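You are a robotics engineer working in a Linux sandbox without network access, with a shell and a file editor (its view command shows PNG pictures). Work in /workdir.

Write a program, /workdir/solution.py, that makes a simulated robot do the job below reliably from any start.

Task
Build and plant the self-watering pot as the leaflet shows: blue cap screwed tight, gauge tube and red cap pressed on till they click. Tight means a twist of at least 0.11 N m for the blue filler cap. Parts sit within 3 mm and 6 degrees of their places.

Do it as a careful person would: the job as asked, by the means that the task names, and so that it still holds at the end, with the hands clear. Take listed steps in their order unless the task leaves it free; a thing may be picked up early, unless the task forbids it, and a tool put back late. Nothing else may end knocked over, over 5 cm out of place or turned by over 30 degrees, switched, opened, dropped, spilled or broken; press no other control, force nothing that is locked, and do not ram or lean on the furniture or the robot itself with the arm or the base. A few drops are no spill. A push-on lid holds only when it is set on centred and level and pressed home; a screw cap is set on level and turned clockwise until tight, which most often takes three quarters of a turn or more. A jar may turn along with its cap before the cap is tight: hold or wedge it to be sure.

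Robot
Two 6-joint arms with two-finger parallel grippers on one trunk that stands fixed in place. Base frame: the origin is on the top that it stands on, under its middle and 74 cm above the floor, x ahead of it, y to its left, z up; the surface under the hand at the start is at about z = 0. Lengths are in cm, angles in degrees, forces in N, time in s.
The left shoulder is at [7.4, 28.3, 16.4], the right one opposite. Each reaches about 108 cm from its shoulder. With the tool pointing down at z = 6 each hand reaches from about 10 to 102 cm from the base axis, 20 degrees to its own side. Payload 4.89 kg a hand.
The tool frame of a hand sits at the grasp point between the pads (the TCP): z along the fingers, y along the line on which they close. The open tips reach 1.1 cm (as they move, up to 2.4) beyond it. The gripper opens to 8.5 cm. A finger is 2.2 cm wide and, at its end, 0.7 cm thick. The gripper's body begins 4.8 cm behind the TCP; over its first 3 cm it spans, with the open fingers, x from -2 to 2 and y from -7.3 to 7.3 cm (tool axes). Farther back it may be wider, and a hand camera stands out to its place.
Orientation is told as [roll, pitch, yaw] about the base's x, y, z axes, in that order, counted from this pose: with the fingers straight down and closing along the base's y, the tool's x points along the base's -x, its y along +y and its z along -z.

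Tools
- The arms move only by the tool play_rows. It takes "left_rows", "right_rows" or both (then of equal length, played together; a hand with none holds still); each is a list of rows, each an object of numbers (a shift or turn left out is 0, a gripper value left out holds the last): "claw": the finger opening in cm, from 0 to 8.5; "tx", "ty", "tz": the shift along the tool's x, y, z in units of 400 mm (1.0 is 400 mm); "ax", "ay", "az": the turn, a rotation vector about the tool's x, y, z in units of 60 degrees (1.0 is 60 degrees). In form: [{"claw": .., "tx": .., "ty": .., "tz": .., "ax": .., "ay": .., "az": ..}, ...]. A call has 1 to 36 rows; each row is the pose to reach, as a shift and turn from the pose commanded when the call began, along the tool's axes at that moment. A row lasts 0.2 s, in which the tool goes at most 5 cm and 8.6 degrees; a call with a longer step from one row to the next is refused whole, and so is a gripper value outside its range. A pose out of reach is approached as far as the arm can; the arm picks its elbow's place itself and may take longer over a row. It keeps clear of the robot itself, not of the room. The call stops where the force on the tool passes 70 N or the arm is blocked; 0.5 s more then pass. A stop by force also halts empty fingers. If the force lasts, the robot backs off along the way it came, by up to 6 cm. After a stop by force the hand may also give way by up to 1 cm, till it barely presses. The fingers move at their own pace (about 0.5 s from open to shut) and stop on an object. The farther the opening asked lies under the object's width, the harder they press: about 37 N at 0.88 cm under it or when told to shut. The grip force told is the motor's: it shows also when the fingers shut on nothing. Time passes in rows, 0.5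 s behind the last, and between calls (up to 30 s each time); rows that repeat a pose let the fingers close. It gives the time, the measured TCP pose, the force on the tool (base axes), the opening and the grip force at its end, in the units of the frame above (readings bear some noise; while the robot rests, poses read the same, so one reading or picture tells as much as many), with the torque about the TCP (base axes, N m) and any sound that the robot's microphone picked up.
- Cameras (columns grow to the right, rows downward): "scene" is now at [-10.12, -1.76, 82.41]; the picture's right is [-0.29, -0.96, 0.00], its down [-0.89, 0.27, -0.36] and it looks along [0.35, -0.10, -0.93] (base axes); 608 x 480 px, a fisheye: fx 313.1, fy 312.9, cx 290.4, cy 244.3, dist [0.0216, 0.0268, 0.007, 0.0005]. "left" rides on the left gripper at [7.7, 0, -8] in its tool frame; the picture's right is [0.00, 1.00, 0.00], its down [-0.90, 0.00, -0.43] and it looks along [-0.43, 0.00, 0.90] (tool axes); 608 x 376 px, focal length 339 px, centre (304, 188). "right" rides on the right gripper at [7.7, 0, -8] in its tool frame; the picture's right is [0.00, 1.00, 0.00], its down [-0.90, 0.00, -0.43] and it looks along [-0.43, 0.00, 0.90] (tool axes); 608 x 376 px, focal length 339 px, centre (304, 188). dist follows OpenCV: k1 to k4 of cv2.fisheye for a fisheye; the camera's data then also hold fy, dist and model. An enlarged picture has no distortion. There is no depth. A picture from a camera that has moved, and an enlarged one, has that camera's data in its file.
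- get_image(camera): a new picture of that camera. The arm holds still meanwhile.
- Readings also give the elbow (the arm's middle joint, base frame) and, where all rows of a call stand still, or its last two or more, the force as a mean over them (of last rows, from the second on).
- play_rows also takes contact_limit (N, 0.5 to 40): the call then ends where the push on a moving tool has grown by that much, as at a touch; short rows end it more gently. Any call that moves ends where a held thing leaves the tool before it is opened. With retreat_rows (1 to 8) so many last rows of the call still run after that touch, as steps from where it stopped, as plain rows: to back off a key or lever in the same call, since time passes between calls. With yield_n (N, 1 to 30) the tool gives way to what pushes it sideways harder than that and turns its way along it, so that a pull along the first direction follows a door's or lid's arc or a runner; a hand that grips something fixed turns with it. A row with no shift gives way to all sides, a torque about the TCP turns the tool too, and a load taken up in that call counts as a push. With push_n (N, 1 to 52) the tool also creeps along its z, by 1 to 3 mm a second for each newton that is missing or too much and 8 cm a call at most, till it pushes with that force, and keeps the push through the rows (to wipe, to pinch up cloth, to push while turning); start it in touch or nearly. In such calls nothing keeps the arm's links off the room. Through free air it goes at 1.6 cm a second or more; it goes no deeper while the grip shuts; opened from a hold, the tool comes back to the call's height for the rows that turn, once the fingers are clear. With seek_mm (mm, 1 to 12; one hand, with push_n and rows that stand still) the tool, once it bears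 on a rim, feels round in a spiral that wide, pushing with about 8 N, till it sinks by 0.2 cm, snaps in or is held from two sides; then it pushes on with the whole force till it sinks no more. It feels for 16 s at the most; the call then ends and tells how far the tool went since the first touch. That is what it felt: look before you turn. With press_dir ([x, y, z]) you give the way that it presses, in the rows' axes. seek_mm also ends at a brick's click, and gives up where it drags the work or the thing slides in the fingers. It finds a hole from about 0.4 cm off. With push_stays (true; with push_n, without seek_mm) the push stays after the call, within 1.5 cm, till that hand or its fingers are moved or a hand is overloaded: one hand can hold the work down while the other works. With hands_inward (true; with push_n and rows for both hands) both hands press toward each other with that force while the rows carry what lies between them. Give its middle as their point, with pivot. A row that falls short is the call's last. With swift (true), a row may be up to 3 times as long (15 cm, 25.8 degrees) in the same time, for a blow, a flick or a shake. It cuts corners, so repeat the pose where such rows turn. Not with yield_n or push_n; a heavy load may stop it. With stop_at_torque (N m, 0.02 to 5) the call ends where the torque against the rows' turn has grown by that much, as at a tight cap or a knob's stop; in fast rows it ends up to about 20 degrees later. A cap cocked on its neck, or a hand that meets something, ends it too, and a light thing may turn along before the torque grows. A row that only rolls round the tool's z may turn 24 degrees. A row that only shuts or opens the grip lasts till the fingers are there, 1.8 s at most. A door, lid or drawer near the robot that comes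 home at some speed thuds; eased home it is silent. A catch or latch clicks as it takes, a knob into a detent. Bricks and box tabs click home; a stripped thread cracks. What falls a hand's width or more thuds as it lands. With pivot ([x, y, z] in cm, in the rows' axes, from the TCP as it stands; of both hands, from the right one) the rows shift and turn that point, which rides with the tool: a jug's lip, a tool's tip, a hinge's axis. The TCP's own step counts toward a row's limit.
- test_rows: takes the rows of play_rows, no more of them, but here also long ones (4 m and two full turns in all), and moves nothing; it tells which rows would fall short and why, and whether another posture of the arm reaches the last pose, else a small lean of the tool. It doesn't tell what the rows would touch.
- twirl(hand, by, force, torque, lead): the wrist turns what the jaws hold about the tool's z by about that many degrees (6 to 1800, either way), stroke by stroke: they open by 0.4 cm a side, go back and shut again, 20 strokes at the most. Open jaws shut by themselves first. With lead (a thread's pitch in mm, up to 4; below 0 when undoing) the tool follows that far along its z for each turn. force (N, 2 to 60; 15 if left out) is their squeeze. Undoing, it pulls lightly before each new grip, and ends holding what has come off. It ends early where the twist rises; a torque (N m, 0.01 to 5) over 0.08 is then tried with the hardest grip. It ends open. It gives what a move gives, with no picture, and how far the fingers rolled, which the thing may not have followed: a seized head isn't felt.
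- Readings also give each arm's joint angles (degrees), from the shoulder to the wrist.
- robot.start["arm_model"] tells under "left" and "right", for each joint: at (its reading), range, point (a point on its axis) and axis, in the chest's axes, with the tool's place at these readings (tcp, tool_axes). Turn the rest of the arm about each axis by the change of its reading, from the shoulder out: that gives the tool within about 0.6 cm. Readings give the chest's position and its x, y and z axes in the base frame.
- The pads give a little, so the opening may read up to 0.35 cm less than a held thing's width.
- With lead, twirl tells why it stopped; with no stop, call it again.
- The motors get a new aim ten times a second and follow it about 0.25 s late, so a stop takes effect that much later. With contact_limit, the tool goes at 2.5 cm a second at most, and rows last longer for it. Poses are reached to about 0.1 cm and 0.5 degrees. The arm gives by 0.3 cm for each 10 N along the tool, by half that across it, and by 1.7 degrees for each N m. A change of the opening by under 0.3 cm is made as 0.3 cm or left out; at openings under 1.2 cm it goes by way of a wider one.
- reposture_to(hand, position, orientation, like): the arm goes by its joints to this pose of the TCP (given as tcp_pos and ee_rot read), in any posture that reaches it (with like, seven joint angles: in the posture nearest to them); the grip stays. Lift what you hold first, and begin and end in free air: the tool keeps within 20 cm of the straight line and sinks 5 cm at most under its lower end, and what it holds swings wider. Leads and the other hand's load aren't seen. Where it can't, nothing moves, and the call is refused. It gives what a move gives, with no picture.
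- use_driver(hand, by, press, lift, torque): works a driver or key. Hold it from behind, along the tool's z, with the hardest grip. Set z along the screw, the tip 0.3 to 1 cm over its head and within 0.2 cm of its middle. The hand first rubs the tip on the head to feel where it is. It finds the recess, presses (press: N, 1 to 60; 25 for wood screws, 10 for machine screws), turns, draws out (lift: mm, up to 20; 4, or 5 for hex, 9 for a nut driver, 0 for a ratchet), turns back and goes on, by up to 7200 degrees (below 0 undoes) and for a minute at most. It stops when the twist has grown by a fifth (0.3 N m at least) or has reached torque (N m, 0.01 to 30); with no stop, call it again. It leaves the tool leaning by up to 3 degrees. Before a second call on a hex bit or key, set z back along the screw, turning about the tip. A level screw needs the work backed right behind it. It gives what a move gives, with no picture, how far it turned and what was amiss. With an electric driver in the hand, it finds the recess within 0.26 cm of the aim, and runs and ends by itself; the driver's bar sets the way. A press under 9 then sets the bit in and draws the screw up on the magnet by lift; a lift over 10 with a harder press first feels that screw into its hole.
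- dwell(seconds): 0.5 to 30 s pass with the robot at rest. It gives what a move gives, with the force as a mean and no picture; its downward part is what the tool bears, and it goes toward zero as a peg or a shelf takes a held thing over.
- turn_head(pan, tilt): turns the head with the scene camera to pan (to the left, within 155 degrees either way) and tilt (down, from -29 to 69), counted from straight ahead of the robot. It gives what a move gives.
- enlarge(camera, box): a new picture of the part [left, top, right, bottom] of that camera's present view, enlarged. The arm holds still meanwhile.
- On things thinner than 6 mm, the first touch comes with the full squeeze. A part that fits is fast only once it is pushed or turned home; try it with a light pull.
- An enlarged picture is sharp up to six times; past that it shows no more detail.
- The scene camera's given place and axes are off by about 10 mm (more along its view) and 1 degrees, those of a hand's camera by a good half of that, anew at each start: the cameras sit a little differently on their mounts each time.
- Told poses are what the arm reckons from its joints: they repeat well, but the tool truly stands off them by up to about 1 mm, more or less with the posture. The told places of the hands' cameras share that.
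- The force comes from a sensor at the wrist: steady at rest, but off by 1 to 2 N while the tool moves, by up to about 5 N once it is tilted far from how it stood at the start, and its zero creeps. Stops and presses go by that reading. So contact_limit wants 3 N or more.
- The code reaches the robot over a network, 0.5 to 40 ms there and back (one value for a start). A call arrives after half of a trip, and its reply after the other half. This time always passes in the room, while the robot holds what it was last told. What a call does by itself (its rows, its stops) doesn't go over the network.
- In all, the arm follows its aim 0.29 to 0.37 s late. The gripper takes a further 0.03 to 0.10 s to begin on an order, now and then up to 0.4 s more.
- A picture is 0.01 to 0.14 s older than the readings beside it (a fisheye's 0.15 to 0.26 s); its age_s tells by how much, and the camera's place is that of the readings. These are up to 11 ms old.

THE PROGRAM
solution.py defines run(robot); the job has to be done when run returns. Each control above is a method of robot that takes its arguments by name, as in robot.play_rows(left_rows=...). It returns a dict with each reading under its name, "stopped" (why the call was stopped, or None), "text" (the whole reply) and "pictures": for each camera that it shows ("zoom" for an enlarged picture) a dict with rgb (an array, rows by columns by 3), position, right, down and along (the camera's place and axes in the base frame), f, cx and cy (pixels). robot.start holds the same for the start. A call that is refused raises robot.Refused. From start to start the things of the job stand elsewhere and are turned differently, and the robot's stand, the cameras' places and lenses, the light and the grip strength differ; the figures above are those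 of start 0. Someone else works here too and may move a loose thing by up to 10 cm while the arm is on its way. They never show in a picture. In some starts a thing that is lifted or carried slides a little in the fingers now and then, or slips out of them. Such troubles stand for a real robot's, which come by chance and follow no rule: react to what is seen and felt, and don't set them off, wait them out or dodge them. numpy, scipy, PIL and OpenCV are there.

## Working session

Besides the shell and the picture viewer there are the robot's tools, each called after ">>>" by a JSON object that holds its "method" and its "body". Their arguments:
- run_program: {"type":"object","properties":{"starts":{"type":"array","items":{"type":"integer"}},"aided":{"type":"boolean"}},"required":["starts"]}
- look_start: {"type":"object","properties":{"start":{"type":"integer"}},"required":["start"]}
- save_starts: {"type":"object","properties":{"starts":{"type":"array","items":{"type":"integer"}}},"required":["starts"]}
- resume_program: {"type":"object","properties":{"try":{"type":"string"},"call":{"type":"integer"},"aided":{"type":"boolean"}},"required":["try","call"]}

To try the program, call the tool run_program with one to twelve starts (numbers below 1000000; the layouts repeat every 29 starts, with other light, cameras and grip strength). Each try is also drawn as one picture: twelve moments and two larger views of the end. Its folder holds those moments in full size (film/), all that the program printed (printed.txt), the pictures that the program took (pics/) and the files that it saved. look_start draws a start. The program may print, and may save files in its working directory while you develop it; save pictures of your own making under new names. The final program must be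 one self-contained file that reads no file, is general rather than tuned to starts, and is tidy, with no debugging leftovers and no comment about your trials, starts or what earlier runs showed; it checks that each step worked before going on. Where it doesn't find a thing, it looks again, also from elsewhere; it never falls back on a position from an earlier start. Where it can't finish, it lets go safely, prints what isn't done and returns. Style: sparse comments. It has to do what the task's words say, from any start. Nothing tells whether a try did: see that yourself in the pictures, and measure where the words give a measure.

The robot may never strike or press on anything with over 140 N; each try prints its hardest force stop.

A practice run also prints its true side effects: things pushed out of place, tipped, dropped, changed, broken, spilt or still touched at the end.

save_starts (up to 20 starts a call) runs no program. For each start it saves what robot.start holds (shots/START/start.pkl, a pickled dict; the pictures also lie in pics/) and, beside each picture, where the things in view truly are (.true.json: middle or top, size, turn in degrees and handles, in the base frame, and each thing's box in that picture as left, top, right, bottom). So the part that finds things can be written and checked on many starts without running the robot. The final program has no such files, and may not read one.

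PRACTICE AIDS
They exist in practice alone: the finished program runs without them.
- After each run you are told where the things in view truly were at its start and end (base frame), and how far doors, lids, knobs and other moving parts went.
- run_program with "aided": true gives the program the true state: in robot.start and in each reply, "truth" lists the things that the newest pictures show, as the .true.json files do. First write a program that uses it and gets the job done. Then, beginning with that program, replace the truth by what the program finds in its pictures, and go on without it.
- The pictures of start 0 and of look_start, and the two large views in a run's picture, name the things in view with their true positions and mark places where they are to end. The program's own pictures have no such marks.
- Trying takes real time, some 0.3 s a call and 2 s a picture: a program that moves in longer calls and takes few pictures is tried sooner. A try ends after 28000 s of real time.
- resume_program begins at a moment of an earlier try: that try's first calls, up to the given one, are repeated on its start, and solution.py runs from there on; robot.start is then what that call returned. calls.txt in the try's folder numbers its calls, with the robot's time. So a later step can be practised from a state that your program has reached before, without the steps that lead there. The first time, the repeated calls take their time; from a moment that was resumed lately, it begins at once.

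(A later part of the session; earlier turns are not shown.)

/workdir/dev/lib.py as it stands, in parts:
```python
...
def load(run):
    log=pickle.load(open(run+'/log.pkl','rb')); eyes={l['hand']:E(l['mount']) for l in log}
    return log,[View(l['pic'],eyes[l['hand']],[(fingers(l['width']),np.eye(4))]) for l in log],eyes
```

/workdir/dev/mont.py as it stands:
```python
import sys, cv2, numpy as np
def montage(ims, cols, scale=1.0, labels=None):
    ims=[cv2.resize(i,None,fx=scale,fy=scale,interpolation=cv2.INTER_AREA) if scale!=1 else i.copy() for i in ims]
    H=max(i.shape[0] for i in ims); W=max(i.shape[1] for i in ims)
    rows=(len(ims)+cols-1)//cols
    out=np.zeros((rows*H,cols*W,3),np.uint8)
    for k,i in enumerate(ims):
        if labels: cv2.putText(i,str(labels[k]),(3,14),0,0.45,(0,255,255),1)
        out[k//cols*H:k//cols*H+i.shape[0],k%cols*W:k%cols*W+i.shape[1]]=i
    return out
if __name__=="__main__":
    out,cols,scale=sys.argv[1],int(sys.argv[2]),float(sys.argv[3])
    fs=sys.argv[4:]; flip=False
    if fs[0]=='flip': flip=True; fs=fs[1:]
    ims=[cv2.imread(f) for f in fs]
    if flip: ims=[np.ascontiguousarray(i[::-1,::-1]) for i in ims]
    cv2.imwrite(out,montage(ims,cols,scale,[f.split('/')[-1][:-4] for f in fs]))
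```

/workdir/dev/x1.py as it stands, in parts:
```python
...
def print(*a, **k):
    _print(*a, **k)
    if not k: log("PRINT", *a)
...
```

```bash
cd /workdir && cat src/h_job.py dev/x1.py dev/trace.py
```

```text
# ---------------------------------------------------------------- the job

class Lost(Trouble):
    """A part is not where it was."""

    def __init__(self, part):
        super().__init__(f"the {part.name} is not where it was")
        self.part = part


class Job:
    def __init__(self, robot):
        self.rig, self.scene = Rig(robot), Scene()
        self.arm, self.part, self.held = self.rig.arms[0], None, None

    # ------------------------------------------------------------ getting about

    def hang(self, T):
        """The corners of the hand and the points of its load, with the tool at T."""
        return apply(T, np.vstack([corners(hand_boxes(self.arm.width)),
                                   *(apply(held, shape.cloud[::7]) for shape, held in self.arm.load)]))

    def travel(self, goal, claw=None):
        """Goes to goal over the top of everything in the way."""
        arm, start = self.arm, self.arm.tool
        height = min(start[2, 3], goal[2, 3])
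        if self.scene.things():
            skyline = self.scene.skyline(self.part)
            for T in [start, *arm.path(start, goal)]:
                X = self.hang(pose((*T[:2, 3], 0), T[:3, :3]))
                low = X[X[:, 2] < X[:, 2].min() + 6]
                under = ((skyline[:, :2] > low[:, :2].min(0) - 2) & (skyline[:, :2] < low[:, :2].max(0) + 2)).all(1)
                height = max(height, skyline[under, 2].max(initial=0) + 1.5 - X[:, 2].min(), 1 - self.scene.headroom(X))
        if start[2, 3] < height - 0.3:
            arm.go(shifted(start, (height - start[2, 3]) * UP))
        if goal[2, 3] < height - 0.3:
            arm.go(shifted(goal, (height - goal[2, 3]) * UP), claw)
        arm.go(goal, claw)

    def lookout(self, y, x=34.0):
        self.travel(self.arm.eyeing(np.array([x, y, 0]), 46, 0), None if self.arm.load else 8.5)

    def use(self, arm):
        if arm is not self.arm:
            self.lookout(42 * self.arm.side, 38)
            self.arm = arm

    # ------------------------------------------------------------ looking

    def calibrate(self):
        """Finds the tank and learns from it how this hand's camera truly sits."""
        arm, tank, heights = self.arm, self.scene.tank, (-0.9, 0, 0.9)
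        for y in (0, 8, -8, 0):
            self.lookout(y)
            views = [arm.picture()]
            T, quality = tank_in(views[0], heights=heights)
            if quality < 0.35:
                continue
            tanks, middle = [T], T[:3, 3] * (1, 1, 0) + 4.3 * UP
            for yaw, lean, distance, aside in ((-110, 0, 29, 0), (-30, 22, 26, 8), (-30, 22, 26, -8), (60, 0, 27, 0)):
                arm.go(arm.eyeing(middle, distance, arm.side * yaw, lean, aside))
                views.append(arm.picture(middle, 11))
                tanks.append(tank_in(views[-1], heading(T[:3, 0]) + np.arange(-4, 5, 2), heights)[0])
            error, T, misfit = camera_error(views, tanks)
            if misfit < 0.12:
                arm.mount, tank.pose = arm.mount @ error, T
                return
        raise Trouble("the tank was not found")

    def examine(self, shape, T, leeway, reach, but=(), least=0.35):
        """Fits a shape in an enlarged picture; the quality also drops where the colour is wrong."""
        middle, radius = shape.ball
        view, others = self.arm.picture(apply(T, middle), radius + reach + 0.5), self.scene.things(*but, near=T)
        T, quality = fit(shape, T, [view], leeway, reach, others, middle)
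        return T, quality * min(1, view.painted(shape, T, others) / least), view

    def grounded(self, view, T, height):
        """T slid along the line of sight till its origin is this high over the floor."""
        return pose(view.on_plane(view.project(T[:3, 3]), float(self.scene.floor(T[:3, 3])) + height), T[:3, :3])

    def note_furniture(self):
        """Looks for the tray and the holders on this hand's side."""
        scene = self.scene
        self.lookout(30 * self.arm.side)
        view = self.arm.picture()
        score, T = Plan(view, 0.25).search(TRAY, np.eye(4), range(-30, 31, 2), 1)[0]
        if score > 0.5:
            scene.trays.append(fit(TRAY, T, [view], (0.2, 0.2, 0, 0, 0, 1), 0.5)[0])
        for _, T in Plan(view, 0.125).search(HOLDERS[1], flat(0, 0, TRAY_FLOOR), count=12, apart=2):
            if scene.floor(T[:3, 3]):
                self.note_holder(self.arm.picture(T[:3, 3], 3), T)

    def note_holder(self, view, T):
        fits = [(shape, *fit(shape, T, [view], (0.2, 0.2, 0, 0, 0, 0), 0.6)) for shape in HOLDERS]
        shape, T, quality = max(fits, key=lambda found: found[2])
        if quality > 0.55 and view.painted(shape, T) > 0.25 and all(gap(T, other) > 2 for _, other in self.scene.holders):
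            self.scene.holders.append((shape, T))

    def spot(self, part, view):
        """Searches one picture for a loose part and checks the likeliest places closely."""
        scene = self.scene
        if part is scene.deck:
            guesses = Plan(view, 0.25).search(DECK, flat(0, 0, 1.7), range(0, 360, 6), 3, 4)
            leeway = (0.3, 0.3, 0.6, 4, 4, 2)
        else:
            plan = Plan(view, 0.2 if part.keyed else 0.125)
            guesses = plan.search(part.shape, flat(0, 0, 0.3), range(0, 360, 10) if part.keyed else [0], 6, 1.5)
            guesses = [(score, self.grounded(view, shifted(T, 0 * UP), 0)) for score, T in guesses]
            leeway = (0.25, 0.25, 0, 0, 0, 4 * part.keyed)
        if part is scene.tube:
            guesses = [(1, T) for shape, T in scene.holders if shape is HOLDERS[-1]] + guesses
        for score, T in guesses:
            taken = [other.pose for other in scene.parts if other.pose is not None and other is not part]
            in_tank = (np.abs(apply(inv(scene.tank.pose), T[:3, 3])[:2]) < (9, 5.8)).all()
            if score > 0.08 and not in_tank and all(gap(T, other) > 1.2 for other in taken):
                T, quality, _ = self.examine(part.shape, T, leeway, 0.7, [part])
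                if quality > 0.4:
                    part.pose = T
                    return True
        return False

    def survey(self, parts):
        self.lookout(30 * self.arm.side)
        view = self.arm.picture()
        for part in parts:
            self.spot(part, view)

    def find(self, part):
        part.pose = None
        for arm in sorted(self.rig.arms, key=lambda arm: arm is not self.arm):
            self.use(arm)
            for y, x in ((30, 34), (5, 34), (40, 42), (15, 28)):
                self.lookout(y * arm.side, x)
                if self.spot(part, arm.picture()):
                    return
        raise Trouble(f"the {part.name} was not found")

    # ------------------------------------------------------------ taking

    def seat(self, part):
        return part.base.pose @ part.seat

    def refit(self, part, shift, reach):
        free = part is self.scene.deck
        T, quality, _ = self.examine(part.shape, part.pose, (shift, shift, shift * free, 4 * shift * free, 4 * shift * free,
                                                             6 * shift * part.keyed), reach, [part])
        if quality < 0.3:
            raise Lost(part)
        part.pose = T

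    def take(self, part):
        scene = self.scene
        source, target = Site(scene, part, part.pose), Site(scene, part, self.seat(part), True)
        for arm in sorted(self.rig.arms, key=lambda arm: -arm.side * part.pose[1, 3]):
            G = choose_grasp(arm, source, target)
            if G is not None:
                break
        else:
            raise Trouble(f"no way to grip the {part.name}")
        self.use(arm)
        spare = next((spare for spare in (2.4, 1.6) if source.room(part.pose @ G, spare) > 0.4), 0.8)
        top = apply(part.pose, part.shape.cloud)[:, 2].max()
        rise = max(3.0, top + 1.5 - self.hang(part.pose @ G)[:, 2].min() + tip_depth(part.width) - tip_depth(arm.width)) * UP
        self.travel(shifted(part.pose @ G, rise), max(part.width + spare, 1.4))
        self.refit(part, 0.3, 0.8)
        arm.go(shifted(part.pose @ G, rise))
        if arm.move(part.pose @ G, step=0.3, contact_limit=5):
            arm.failed.append(part.pose @ G)
            raise Lost(part)
        self.refit(part, 0.1, 0.3)
        arm.go(part.pose @ G)
        arm.grip(max(0, part.width - 1.2))
        self.part, self.held = part, inv(arm.tool) @ part.pose
        arm.load, part.pose = [(part.shape, self.held)], None
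        if not self.holding():
            raise Lost(part)
        arm.go(shifted(arm.tool, 1.8 * UP), step=0.6)
        self.check_hold()

    def holding(self):
        return self.part is not None and max(0.1, self.part.width - 0.5) < self.arm.width < self.part.width + 0.25

    def check_hold(self, view=None):
        """Measures how the part sits in the jaws."""
        arm, part = self.arm, self.part
        T = arm.tool @ self.held
        middle, radius = part.shape.ball
        view = view or arm.picture(apply(T, middle), radius + 0.8)
        view = copy(view)
        view.blockers = view.blockers[:1]
        leeway = np.array([0.15, 0.08, 0.08, 0.4, 1.5, 0.7 * part.keyed])
        pivot = apply(inv(self.held), (0, 0, tip_depth(part.width) - 0.5))
        others, axes = self.scene.things(near=T), arm.tool[:3, :3]
        T, quality = fit(part.shape, T, [view], leeway, 0.4, others, pivot, axes)
        if quality < 0.45:
            slid, better = fit(part.shape, T, [view], leeway * (3, 1, 6, 1, 6, 2), 1.5, others, pivot, axes)
            T = slid if better > quality else T
        if not self.holding():
            raise Lost(part)
        self.held = inv(view.tool) @ T
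        arm.load = [(part.shape, self.held)]

    # ------------------------------------------------------------ fitting

    def track_base(self, part, view, wide):
        """Corrects the assembly's place by what the view shows of the part's base."""
        base = part.base
        leeway = (0.4, 0.4, 0, 0, 0, 2) if wide else (0.1, 0.1, 0, 0, 0, 0.3 * (part is self.scene.deck))
        if wide and base.base not in (None, self.scene.tank):
            base = self.scene.deck
        T, quality = fit(base.shape, base.pose, [view], leeway, 1.0 if wide else 0.3,
                         self.scene.things(base, near=base.pose), apply(inv(base.pose), self.seat(part)[:3, 3]))
        if quality < 0.25:
            raise Lost(self.scene.tank)
        self.scene.shift_assembly(T @ inv(base.pose))

    def over_seat(self, height):
        """The tool's pose that has the held part this high over its seat, turned as little as need be."""
        part, tool = self.part, self.arm.tool
        seat = self.seat(part)
        if not part.keyed:
            R = (tool @ self.held)[:3, :3]
            seat = pose(seat[:3, 3], swing(R[:, 2], UP) @ R)
        return shifted(seat, height * UP) @ inv(self.held)

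    def align(self, height):
        arm, part = self.arm, self.part
        for _ in range(3):
            middle, radius = part.shape.ball
            view = arm.picture(apply(arm.tool @ self.held, middle) - 0.8 * UP, radius + 1.6)
            self.check_hold(view)
            view.blockers[1:] = arm.load
            self.track_base(part, view, False)
            goal = self.over_seat(height)
            close = gap(goal, arm.tool) < 0.06
            arm.go(goal)
            if close:
                break

    def bring(self):
        arm, part = self.arm, self.part
        site, G = Site(self.scene, part, self.seat(part), True), inv(self.held)
        if not part.keyed:
            G = part.spun(YAWS[site.costs(arm, G).argmin()]) @ G
        self.travel(shifted(site.pose @ G, (part.entries[0] + 2.5) * UP))
        self.track_base(part, arm.picture(), True)

    def height(self):
        """How high the held part is over its seat."""
        return (self.arm.tool @ self.held)[2, 3] - self.seat(self.part)[2, 3]

    def lower(self, slack):
        """Feeds the held part in till it rests no higher than slack over its seat."""
        arm, part = self.arm, self.part
        for entry in part.entries:
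            if entry is not part.entries[0] and arm.move(self.over_seat(entry + 0.4), step=0.15, contact_limit=4):
                break
            self.align(entry + 0.4)
        else:
            arm.move(self.over_seat(-0.4), step=0.12, contact_limit=4)
        if self.height() > slack:
            raise Trouble(f"the {part.name} is caught {self.height():.1f} cm over its seat")

    def press(self):
        """Pushes the held part home till it clicks."""
        self.rig.sounds.clear()
        for force in (26, 36):
            self.arm.move(self.over_seat(-1.8), step=0.1, contact_limit=force)
            if self.rig.sounds:
                return
        raise Trouble(f"the {self.part.name} did not click")

    def screw(self, cap):
        """Runs the cap down its thread, then tightens it while bearing down, which holds the tank."""
        arm = self.arm
        site, G = Site(self.scene, cap, self.seat(cap)), pose((0, 0, cap.lowest + tip_depth(cap.width)), FINGERS_DOWN)
        G = cap.spun(max(YAWS, key=lambda yaw: -abs(arm.twist(site.pose @ cap.spun(yaw) @ G) - 50))) @ G
        arm.go(shifted(site.pose @ G, 4 * UP), cap.width + 1.6)
        for turns in range(8):
            arm.go(shifted(self.seat(cap) @ G, max(0.0, 0.6 - 0.2 * turns) * UP), step=0.5)
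            if "stopped:" in self.rig.call("twirl", hand=arm.name, by=360, force=15, torque=0.06, lead=2.0)["text"]:
                break
        arm.go(self.seat(cap) @ G, step=0.5)
        arm.grip(0)
        for _ in range(12):
            arm.play([arm.tool @ flat(0, 0, 0, 0.8 * i) for i in (1, 2, 3, 4, 4, 4)], push_n=12)
            if arm.reading("moment")[2] > 0.22:
                break
        arm.play([arm.tool @ pose((0, 0, -0.36))] * 3)
        arm.grip(cap.width + 1.2)
        arm.go(shifted(arm.tool, 3.2 * UP), step=1.0)

    def let_go(self):
        arm, part = self.arm, self.part
        part.pose = arm.tool @ self.held
        arm.grip(max(part.width + 0.8, 1.4))
        self.part, arm.load = None, []
        top = apply(part.pose, part.shape.cloud)[:, 2].max()
        arm.go(shifted(arm.tool, max(2.5, top + 1.2 - self.hang(arm.tool)[:, 2].min()) * UP), step=1.0)

    def inspect(self, part):
        """Looks whether the part sits on its seat."""
        middle, radius = part.shape.ball
        view = self.arm.picture(apply(self.seat(part), middle), radius + 2)
        self.track_base(part, view, False)
        seat, others = self.seat(part), self.scene.things(part, near=part.pose)
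        T, quality = fit(part.shape, seat, [view], (0.04, 0.04, 0.4, 1.5, 1.5, 2 * part.keyed), 0.8, others)
        part.placed = quality > 0.35 and gap(T, seat) < 0.25 and angle(T[:3, 2], UP) < 4
        part.pose = level(T, seat[2, 3]) if part.placed else T if quality > 0.35 else None
        return part.placed

    def find_tank(self):
        scene = self.scene
        inside = (COLLARS, scene.deck.seat) if scene.deck.placed else (SOCKETS, np.eye(4))
        for y, x in ((0, 34), (10, 30), (-10, 30), (0, 26)):
            self.lookout(y, x)
            T, quality = tank_in(self.arm.picture(), inside=inside)
            if quality > 0.4:
                scene.shift_assembly(level(T, 0) @ inv(scene.tank.pose))
                return
        raise Trouble("the tank was not found")

    def recover(self, trouble):
        """Backs off after a mishap and brings what is known up to date."""
        arm = self.arm
        if self.part and not self.holding():
            self.part, arm.load = None, []
            arm.grip(arm.width + 2)
        arm.move(shifted(arm.tool, 4 * UP), step=1.0)
        if isinstance(trouble, Lost):
            if trouble.part is self.scene.tank:
                self.find_tank()
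            else:
                trouble.part.pose = None

    def install(self, part):
        scene = self.scene
        for _ in range(6):
            try:
                if self.part is None:
                    if part.pose is None:
                        self.find(part)
                    self.take(part)
                self.bring()
                self.lower(1.3 if part is scene.blue else 0.6 if part in (scene.tube, scene.red) else 0.25)
                if part in (scene.tube, scene.red):
                    self.press()
                self.let_go()
                if part is scene.blue:
                    self.screw(part)
                if self.inspect(part):
                    return
            except Trouble as trouble:
                print(f"{part.name}: {trouble}")
                self.recover(trouble)
        raise Trouble(f"the {part.name} would not go on")

    def prepare(self):
        scene = self.scene
        for arm in self.rig.arms:
            arm.go(shifted(arm.tool, (37 - arm.tool[2, 3]) * UP))
        self.arm = self.rig.arms[1]
        for arm in self.rig.arms:
            self.use(arm)
            self.calibrate()
            self.note_furniture()
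            self.survey(sorted((p for p in scene.parts if p.pose is None), key=lambda p: p.shape.clear))

_print = print
def print(*a, **k):
    _print(*a, **k)
    if not k: log("PRINT", *a)
_lower = Job.lower
def _l(self, slack):
    try: _lower(self, slack)
    finally:
        if self.part: log("rest", self.part.name, "%.2f" % self.height())
Job.lower = _l
_press = Job.press
def _p(self):
    _press(self); log("pressed", self.part.name, "%.2f" % self.height())
Job.press = _p
def run(robot):
    job = Job(robot)
    try:
        job.prepare()
        for part in job.scene.parts:
            log("==", part.name)
            job.install(part)
        job.lookout(-30)
    except Trouble as t:
        print("trouble", t)
    print("cpu %.0f" % _time.process_time())


# dev tracing
import time as _time, os as _os, pickle as _pickle, sys as _sys
_os.makedirs("ov", exist_ok=True)
_LOG = open("log.txt", "w"); _N = [0]; _RIG = [None]; _FITS = []
np.set_printoptions(precision=2, suppress=True, linewidth=170)
def log(*a):
    t = _RIG[0].readings["time"] if _RIG[0] else 0
    print("%6.1f" % t, *a, file=_LOG, flush=True)
_NAMES = {id(v): k for k, v in list(globals().items()) if isinstance(v, Shape)}
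_NAMES.update({id(h): "H%d" % i for i, h in enumerate(HOLDERS)})
_fit = fit
def fit(shape, T, views, leeway, reach=0.5, others=(), *a, **k):
    T2, q = _fit(shape, T, views, leeway, reach, others, *a, **k)
    f = _sys._getframe(1); who = f.f_code.co_name
    if who == "examine": who = f.f_back.f_code.co_name
    if who.startswith("<") or who in ("tank_in",): return T2, q
    v = views[-1]; _N[0] += 1
    im = np.ascontiguousarray(v.rgb[..., ::-1]).copy()
    p = Probe(v, shape, T2, .1, others)
    if len(p.points):
        tr = p.nearest(np.zeros(len(p.points)), max(.025, 1.2 * p.pixel))[1]
        for (x, y), t in zip(v.project(p.points), tr):
            cv2.circle(im, (int(round(x * 16)), int(round(y * 16))), 14, (0, 255, 0) if t > .3 else (255, 0, 255), -1, cv2.LINE_AA, 4)
    name = _NAMES.get(id(shape), "?")
    cv2.putText(im, "%d %s %s q%.2f" % (_N[0], who, name, q), (4, 20), 0, .7, (0, 255, 255), 2)
    cv2.imwrite("ov/%03d.jpg" % _N[0], im)
    d = T2[:3, 3] - T[:3, 3]; r = turn_vector(T2[:3, :3] @ T[:3, :3].T)
    if who == "check_hold": d, r = d @ v.tool[:3, :3], r @ v.tool[:3, :3]
    log("#%d" % _N[0], who, name, "q%.2f p%.2f n%d" % (q, v.painted(shape, T2, others), len(p.points)), "at", T2[:3, 3], "d", d, "r", r.round(1))
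    return T2, q
_call = Rig.call
def _logged(self, name, **k):
    _RIG[0] = self
    o = _call(self, name, **k)
    if name in ("play_rows", "twirl"):
        h = k.get("hand") or ("left" if "left_rows" in k else "right")
        extra = {a: b for a, b in k.items() if not a.endswith("_rows")}
        snd = [l for l in o["text"].split("\n") if not l.startswith(("time", "left_", "right_", "chest", "head pan", "left joints", "right joints", "stopped"))]
        if extra or o["stopped"] or snd:
            log(" ", h[0], name, extra, "tcp", np.array(o[h + "_tcp_pos"]), "F", np.array(o[h + "_contact_force"]), "M", np.array(o[h + "_moment"]), "w", o[h + "_width"], (o["stopped"] or "")[:110], *snd)
    return o
Rig.call = _logged
_choose = choose_grasp
def choose_grasp(arm, source, target):
    t = _time.process_time(); G = _choose(arm, source, target)
    if G is None: log("no grasp", arm.name, source.part.name)
    else:
        T = source.pose @ G
        log("grasp", source.part.name, arm.name, "lean %.0f yaw %.0f twist %.0f room %.2f" % (angle(T[:3, 2], -UP), yaw_of(T[:3, :3]), arm.twist(T), source.room(T)), "G", G[:3, 3], "%.1fs" % (_time.process_time() - t))
    return G
_ce = camera_error
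def camera_error(v, t):
    o = _ce(v, t); log("camera", o[0][:3, 3], turn_vector(o[0][:3, :3]), "tank", o[1][:2, 3], "%.1f misfit %.3f" % (heading(o[1][:3, 0]), o[2])); return o
_grip = Arm.grip
def _g(self, w):
    _grip(self, w); log("  grip %.2f ->" % w, self.width, self.reading("grasp_force"), "F", np.array(self.reading("contact_force")))
Arm.grip = _g
```

```bash
cd /workdir && ls runs/014_start0 runs/014_start0/ov | head -40; grep -n "== gauge" -A200 runs/014_start0/log.txt | cut -c1-230 | head -120
```

```text
runs/014_start0:
calls.txt
film
film.png
log.txt
ov
pics
printed.txt
solution.py

runs/014_start0/ov:
001.jpg
002.jpg
003.jpg
004.jpg
005.jpg
006.jpg
007.jpg
008.jpg
009.jpg
010.jpg
011.jpg
012.jpg
013.jpg
014.jpg
015.jpg
016.jpg
017.jpg
018.jpg
019.jpg
020.jpg
021.jpg
022.jpg
023.jpg
024.jpg
025.jpg
026.jpg
027.jpg
028.jpg
029.jpg
140: 363.7 == gauge tube
141- 363.7 grasp gauge tube left lean 0 yaw -15 twist -7 room 1.00 G [0.   0.   5.04] 0.2s
142- 372.9 #94 refit TUBE q0.66 p1.00 n422 at [28.02 25.46  0.4 ] d [0.05 0.   0.  ] r [0. 0. 0.]
143- 378.6   l play_rows {'contact_limit': 5} tcp [28.07 25.42  5.42] F [-0.5  0.3  0.5] M [-0.03 -0.1   0.01] w 4.19 
144- 378.6 #95 refit TUBE q0.67 p1.00 n408 at [28.01 25.46  0.4 ] d [-0.01  0.    0.  ] r [0. 0. 0.]
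145- 381.3   grip 0.64 -> 1.75 36.5 F [-0.3 -0.2  0.6]
146- 383.5 #96 check_hold TUBE q0.73 p1.00 n316 at [28.   25.5   2.24] d [ 0.03  0.07 -0.02] r [0.3 0.1 0. ]
147- 387.7 #97 track_base DECK q0.67 p0.76 n442 at [39.65  7.13  5.1 ] d [ 0.   -0.02  0.  ] r [ 0.  0. -1.]
148- 387.7 #98 check_hold TUBE q0.69 p1.00 n315 at [36.68  5.46 10.88] d [ 0.01  0.01 -0.02] r [-0.  -0.1 -0. ]
149- 387.7 #99 track_base DECK q0.58 p0.76 n340 at [39.65  7.15  5.1 ] d [-0.    0.01  0.  ] r [ 0.  0. -0.]
150- 389.2 #100 check_hold TUBE q0.68 p1.00 n315 at [36.56  5.57  8.71] d [ 0.01 -0.   -0.01] r [ 0.  0. -0.]
151- 389.2 #101 track_base DECK q0.56 p0.78 n269 at [39.63  7.13  5.1 ] d [-0.02 -0.01  0.  ] r [ 0.  0. -0.]
152- 390.6 #102 check_hold TUBE q0.68 p1.00 n317 at [36.63  5.45  8.72] d [-0. -0. -0.] r [-0. -0.  0.]
153- 390.6 #103 track_base DECK q0.58 p0.75 n271 at [39.63  7.14  5.1 ] d [0.   0.01 0.  ] r [0. 0. 0.]
154- 396.6   l play_rows {'contact_limit': 4} tcp [36.65  5.52 11.5 ] F [-0.5 -0.4  1. ] M [ 0.07 -0.1   0.01] w 1.75 
155- 396.6 #104 check_hold TUBE q0.68 p1.00 n309 at [36.63  5.5   6.55] d [0.   0.   0.01] r [ 0.   0.1 -0. ]
156- 396.6 #105 track_base DECK q0.55 p0.77 n217 at [39.63  7.12  5.1 ] d [ 0.01 -0.02  0.  ] r [ 0.  0. -0.]
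157- 398.0 #106 check_hold TUBE q0.67 p1.00 n309 at [36.61  5.43  6.41] d [-0.  0.  0.] r [-0. -0. -0.]
158- 398.0 #107 track_base DECK q0.56 p0.78 n213 at [39.6   7.12  5.1 ] d [-0.03 -0.    0.  ] r [ 0.  0. -0.]
159- 399.4 #108 check_hold TUBE q0.68 p1.00 n310 at [36.56  5.58  6.42] d [ 0. -0. -0.] r [-0. -0. -0.]
160- 399.4 #109 track_base DECK q0.54 p0.78 n210 at [39.63  7.16  5.1 ] d [0.03 0.03 0.  ] r [ 0.  0. -0.]
161- 404.0   l play_rows {'contact_limit': 4} tcp [36.57  5.45 10.24] F [-0.2  0.4  1. ] M [-0.06 -0.07  0.01] w 1.75 stopped in row 14 (left hand): the force on the tool changed by as much as was asked; the commanded pose now l
162- 404.0 rest gauge tube 0.19
163- 407.3   l play_rows {'contact_limit': 26} tcp [36.59  5.47 10.14] F [-0.3  0.1  1.9] M [-0.06 -0.1   0.01] w 1.75 stopped in row 14 (left hand): the force on the tool changed by as much as was asked; the commanded pose now l 
164- 407.3 pressed gauge tube 0.09
165- 408.7   grip 2.64 -> 2.67 0.0 F [-0.6  0.3  0.9]
166- 411.1 #110 track_base DECK q0.64 p0.79 n306 at [39.65  7.14  5.1 ] d [ 0.02 -0.01  0.  ] r [ 0.  0. -0.]
167- 411.1 #111 inspect TUBE q0.73 p1.00 n434 at [36.59  5.48  5.23] d [-0.03 -0.03  0.13] r [-0.1 -0.1 -0. ]
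168- 411.1 == red cap
169- 411.1 grasp red cap right lean 0 yaw 15 twist 1 room 0.60 G [0.   0.   2.61] 1.2s
170- 421.9 #112 refit RED_CAP q0.93 p0.45 n201 at [ 34.32 -21.08   0.4 ] d [ 0.01 -0.05  0.  ] r [0. 0. 0.]
171- 426.8   r play_rows {'contact_limit': 5} tcp [ 34.36 -21.15   3.05] F [-0.7  0.4  0. ] M [-0.05 -0.11  0.04] w 4.85 
172- 426.8 #113 refit RED_CAP q0.94 p0.34 n201 at [ 34.33 -21.09   0.4 ] d [ 0.01 -0.02  0.  ] r [0. 0. 0.]
173- 429.5   grip 1.24 -> 2.44 36.5 F [-0.8  0.1  0.3]
174- 431.7 #114 check_hold RED_CAP q0.95 p0.29 n160 at [ 34.34 -21.05   2.16] d [ 0.02  0.03 -0.02] r [ 0.  -0.1 -0. ]
175- 437.0 #115 track_base DECK q0.73 p0.74 n318 at [39.68  7.14  5.1 ] d [ 0.02 -0.    0.  ] r [0.  0.  0.9]
176- 437.0 #116 check_hold RED_CAP q0.91 p0.43 n160 at [36.6   5.5  12.48] d [ 0.01 -0.   -0.01] r [0. 0. 0.]
177- 437.0 #117 track_base TUBE q0.69 p1.00 n342 at [36.64  5.53  5.1 ] d [-0.   0.1  0. ] r [ 0.  0. -0.]
178- 438.5 #118 check_hold RED_CAP q0.90 p0.41 n160 at [36.6   5.51 10.49] d [-0. -0.  0.] r [-0. -0.  0.]
179- 438.5 #119 track_base TUBE q0.80 p1.00 n230 at [36.63  5.51  5.1 ] d [-0.01 -0.02  0.  ] r [0. 0. 0.]
180- 442.8   r play_rows {'contact_limit': 4} tcp [36.6   5.51 12.01] F [-0.5  0.5  0.5] M [-0.03 -0.07  0.02] w 2.44 stopped in row 12 (right hand): the force on the tool changed by as much as was asked; the commanded pose now 
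181- 442.8 rest red cap 0.47
182- 447.8   r play_rows {'contact_limit': 26} tcp [36.67  5.55 11.18] F [-0.5  0.4 -0.7] M [-0.05 -0.11  0.04] w 2.38 stopped in row 22 (right hand): the force on the tool changed by as much as was asked; the commanded pose now  
183- 447.8 pressed red cap -0.36
184- 449.2   grip 3.24 -> 3.27 0.1 F [-0.8  0.6  0.1]
185- 451.4 #120 track_base TUBE q0.52 p1.00 n244 at [36.62  5.53  5.1 ] d [-0.01  0.02 -0.  ] r [0. 0. 0.]
186- 451.4 #121 inspect RED_CAP q0.90 p0.60 n201 at [36.6   5.52  9.36] d [-0.01 -0.01  0.36] r [-0.1 -0.2  0. ]
187- 451.4 no grasp left red cap
188- 451.4 grasp red cap right lean 0 yaw 80 twist 36 room 0.31 G [0.   0.   2.61] 0.7s
189- 457.5 #122 refit RED_CAP q0.90 p0.58 n201 at [36.59  5.51  9.36] d [-0.01 -0.02  0.  ] r [ 0. -0. -0.]
190- 462.4   r play_rows {'contact_limit': 5} tcp [36.59  5.54 12.04] F [-1.2  0.2 -0.2] M [-0.03 -0.17  0.04] w 3.27 
191- 462.4 #123 refit RED_CAP q0.90 p0.35 n201 at [36.61  5.52  9.36] d [0.01 0.01 0.  ] r [ 0. -0. -0.]
192- 465.0   grip 1.24 -> 2.41 36.7 F [-1.2  0.8  0.1]
193- 467.4 #124 check_hold RED_CAP q0.89 p0.33 n159 at [36.63  5.53 11.12] d [-0.01  0.01 -0.  ] r [-0.  -0.1  0. ]
194- 472.0 #125 track_base DECK q0.42 p0.69 n295 at [39.49  7.27  5.1 ] d [-0.16  0.03  0.  ] r [0.  0.  0.3]
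195- 472.0 #126 check_hold RED_CAP q0.93 p0.35 n159 at [36.62  5.52 12.66] d [-0.  0. -0.] r [-0.1 -0.1  0. ]
196- 472.0 #127 track_base TUBE q0.23 p1.00 n354 at [36.61  5.55  5.1 ] d [ 0.15  0.01 -0.  ] r [0. 0. 0.]
197- 472.0 rest red cap 3.66
198- 472.0 PRINT red cap: the tank is not where it was
199- 482.0 #128 track_base DECK q0.09 p0.20 n451 at [42.87 26.09  5.1 ] d [0.3  0.37 0.  ] r [0.  0.  0.2]
200- 482.0 PRINT red cap: the tank is not where it was
201- 492.2 #129 track_base DECK q0.12 p0.33 n473 at [42.72 25.77  5.1 ] d [0.32 0.03 0.  ] r [ 0.  0. -0.]
202- 492.2 PRINT red cap: the tank is not where it was
203- 502.4 #130 track_base DECK q0.12 p0.33 n474 at [42.69 25.72  5.1 ] d [ 0.36  0.03 -0.  ] r [ 0.   0.  -0.1]
204- 502.4 PRINT red cap: the tank is not where it was
205- 513.3 #131 track_base DECK q0.22 p0.38 n333 at [42.84 25.25  5.1 ] d [ 0.24 -0.54  0.  ] r [0.  0.  0.5]
206- 513.3 PRINT red cap: the tank is not where it was
207- 519.7 PRINT trouble the red cap would not go on
208- 519.7 PRINT cpu 41
```

```bash
cd /workdir && cat runs/014_start0/printed.txt | cut -c1-400; sed -n 182,183p runs/014_start0/log.txt; python3 -c "
import json,glob
f=sorted(glob.glob('shots/0/**/*.true.json',recursive=True) or glob.glob('shots/1/**/*.true.json',recursive=True))
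print(f)
print(json.dumps(json.load(open(f[-1])))[:3000])"; python3 dev/mont.py /tmp/m.jpg 3 0.7 runs/014_start0/ov/{118,119,120,121,110,111}.jpg
```

```text
red cap: the tank is not where it was
red cap: the tank is not where it was
red cap: the tank is not where it was
red cap: the tank is not where it was
red cap: the tank is not where it was
trouble the red cap would not go on
cpu 41
 447.8   r play_rows {'contact_limit': 26} tcp [36.67  5.55 11.18] F [-0.5  0.4 -0.7] M [-0.05 -0.11  0.04] w 2.38 stopped in row 22 (right hand): the force on the tool changed by as much as was asked; the commanded pose now  heard: snap
 447.8 pressed red cap -0.36
['shots/0/pics/000_left.true.json', 'shots/0/pics/000_right.true.json', 'shots/0/pics/000_scene.true.json']
{"time_s": 0.0, "things": [{"name": "pot tank", "centre": [39.6, 7.2, 2.8], "size": [17.0, 10.5, 5.6], "yaw": 155.0, "tilt": 0, "foot_top_z": [0.0, 5.6], "box": [190, 171, 241, 233]}, {"name": "yellow float", "centre": [28.0, 32.0, 4.2], "size": [1.6, 1.6, 7.5], "yaw": -90.0, "tilt": 0, "foot_top_z": [0.4, 7.9], "box": [136, 255, 149, 265]}, {"name": "grey deck", "centre": [39.5, 25.2, 2.1], "size": [15.6, 9.1, 1.7], "yaw": -97.0, "tilt": 2, "foot_top_z": [1.0, 3.2], "box": [139, 203, 187, 240]}, {"name": "green strainer", "centre": [25.6, -31.2, 2.1], "size": [2.2, 2.2, 3.3], "yaw": 73.0, "tilt": 0, "foot_top_z": [0.4, 3.7], "box": [354, 203, 362, 214]}, {"name": "black inner pot", "centre": [40.5, -21.9, 2.6], "size": [5.6, 5.6, 4.3], "yaw": -92.0, "tilt": 0, "foot_top_z": [0.4, 4.7], "box": [301, 162, 321, 184]}, {"name": "baby alocasia", "centre": [39.5, -31.8, 4.5], "size": [4.1, 7.5, 8.2], "yaw": -92.0, "tilt": 0, "foot_top_z": [0.4, 8.6], "box": [336, 151, 350, 179]}, {"name": "blue filler cap", "centre": [24.3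, -9.6, 1.2], "size": [3.0, 3.0, 2.3], "yaw": -23.0, "tilt": 0, "foot_top_z": [0.0, 2.3], "box": [282, 228, 293, 240]}, {"name": "clear gauge tube", "centre": [28.0, 25.5, 2.9], "size": [1.8, 1.8, 5.0], "yaw": -90.0, "tilt": 0, "foot_top_z": [0.4, 5.4], "box": [158, 248, 169, 259]}, {"name": "red gauge cap", "centre": [34.3, -21.1, 1.1], "size": [2.4, 2.4, 1.4], "yaw": -79.0, "tilt": 0, "foot_top_z": [0.4, 1.8], "box": [310, 190, 318, 199]}, {"name": "self-watering pot leaflet", "centre": [61.3, -2.1, 13.3], "size": [42.0, 19.3, 26.5], "yaw": -88.0, "tilt": 0, "foot_top_z": [0.0, 26.5], "box": [137, 63, 303, 188]}, {"name": "teal planter tray", "centre": [34.3, -26.7, 0.8], "size": [25.0, 29.0, 1.6], "yaw": -92.0, "tilt": 0, "foot_top_z": [0.0, 1.6], "box": [281, 145, 387, 243]}, {"name": "blue planter tray", "centre": [35.0, 32.0, 0.8], "size": [25.0, 29.0, 1.6], "yaw": -90.0, "tilt": 0, "foot_top_z": [0.0, 1.6], "box": [106, 189, 191, 291]}]}
```

View /tmp/m.jpg

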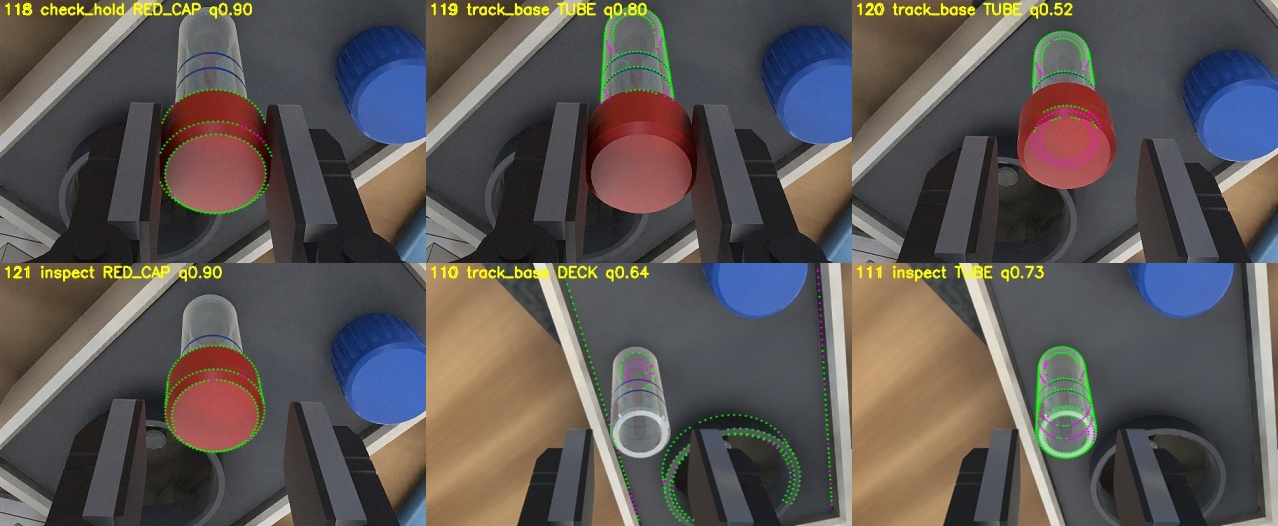

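```bash
cd /workdir && cat dev/sub.py && grep -n "PRINT" runs/014_start1/log.txt | head -3; grep -n "== wick" -A14 runs/014_start1/log.txt | cut -c1-200; grep -n "WICK" runs/014_start1/log.txt | head -8 | cut -c1-200
```

```text
def sub(f,*pairs):
    f='/workdir/'+f; s=open(f).read()
    for a,b in zip(pairs[::2],pairs[1::2]):
        assert a in s,(f,a)
        s=s.replace(a,b)
    open(f,'w').write(s)
def block(f,start,end,new):
    f='/workdir/'+f; s=open(f).read(); i=s.index(start); j=s.index(end,i+1) if end else len(s)
    open(f,'w').write(s[:i]+new+s[j:])
40:  83.2 PRINT wick: the wick is not where it was
78: 153.2 PRINT deck: no way to grip the deck
81: 166.3 PRINT deck: no way to grip the deck
37:  70.9 == wick
38-  70.9 grasp wick left lean 8 yaw 45 twist 41 room 0.63 G [0.2  0.2  4.53] 3.7s
39-  83.2 #35 refit WICK q0.43 p0.16 n120 at [34.22 28.01  0.4 ] d [-0.46 -0.29  0.  ] r [0. 0. 0.]
40-  83.2 PRINT wick: the wick is not where it was
41-  89.1 #36 spot WICK q0.72 p0.75 n160 at [22.92 37.9   0.4 ] d [-0.02 -0.09  0.  ] r [0. 0. 0.]
42-  89.1 grasp wick left lean 16 yaw -0 twist -24 room 0.27 G [0.45 0.   3.91] 0.8s
43-  94.4 #37 refit WICK q0.84 p0.71 n158 at [22.89 37.95  0.4 ] d [-0.03  0.05  0.  ] r [0. 0. 0.]
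44-  99.5   l play_rows {'contact_limit': 5} tcp [23.41 37.93  4.32] F [-2.4  0.5  0.5] M [-0.07 -0.35  0.03] w 1.81 
45-  99.5 #38 refit WICK q0.90 p0.34 n156 at [22.9  37.94  0.4 ] d [ 0.01 -0.01  0.  ] r [0. 0. 0.]
46- 102.1   grip 0.00 -> 1.01 31.5 F [-2.4 -0.1  0.8]
47- 104.3 #39 check_hold WICK q0.75 p0.23 n102 at [22.89 37.93  2.13] d [0.02 0.01 0.01] r [ 0.1  0.2 -0. ]
48- 110.7 #40 track_base TANK q0.76 p1.00 n350 at [29.24 -0.53  0.  ] d [-0.13 -0.01  0.  ] r [0. 0. 0.]
49- 110.7 #41 check_hold WICK q0.68 p0.28 n100 at [31.42  2.95  4.18] d [-0.   -0.01  0.01] r [0.1 0.1 0. ]
50- 110.7 #42 track_base TANK q0.83 p1.00 n139 at [29.23 -0.53  0.  ] d [-0.01  0.    0.  ] r [0. 0. 0.]
51- 112.1 #43 check_hold WICK q0.72 p0.10 n101 at [31.26  2.92  2.08] d [-0.01  0.    0.01] r [ 0. -0.  0.]
15:  34.0 #14 spot WICK q0.55 p0.48 n100 at [34.69 28.3   0.4 ] d [0.1  0.14 0.  ] r [0. 0. 0.]
39:  83.2 #35 refit WICK q0.43 p0.16 n120 at [34.22 28.01  0.4 ] d [-0.46 -0.29  0.  ] r [0. 0. 0.]
41:  89.1 #36 spot WICK q0.72 p0.75 n160 at [22.92 37.9   0.4 ] d [-0.02 -0.09  0.  ] r [0. 0. 0.]
43:  94.4 #37 refit WICK q0.84 p0.71 n158 at [22.89 37.95  0.4 ] d [-0.03  0.05  0.  ] r [0. 0. 0.]
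45:  99.5 #38 refit WICK q0.90 p0.34 n156 at [22.9  37.94  0.4 ] d [ 0.01 -0.01  0.  ] r [0. 0. 0.]
47: 104.3 #39 check_hold WICK q0.75 p0.23 n102 at [22.89 37.93  2.13] d [0.02 0.01 0.01] r [ 0.1  0.2 -0. ]
49: 110.7 #41 check_hold WICK q0.68 p0.28 n100 at [31.42  2.95  4.18] d [-0.   -0.01  0.01] r [0.1 0.1 0. ]
51: 112.1 #43 check_hold WICK q0.72 p0.10 n101 at [31.26  2.92  2.08] d [-0.01  0.    0.01] r [ 0. -0.  0.]
```

```bash
cd /workdir && python3 dev/mont.py /tmp/m.jpg 4 0.55 runs/014_start1/ov/{014,035,036,038}.jpg
```

```text
(no output)
```

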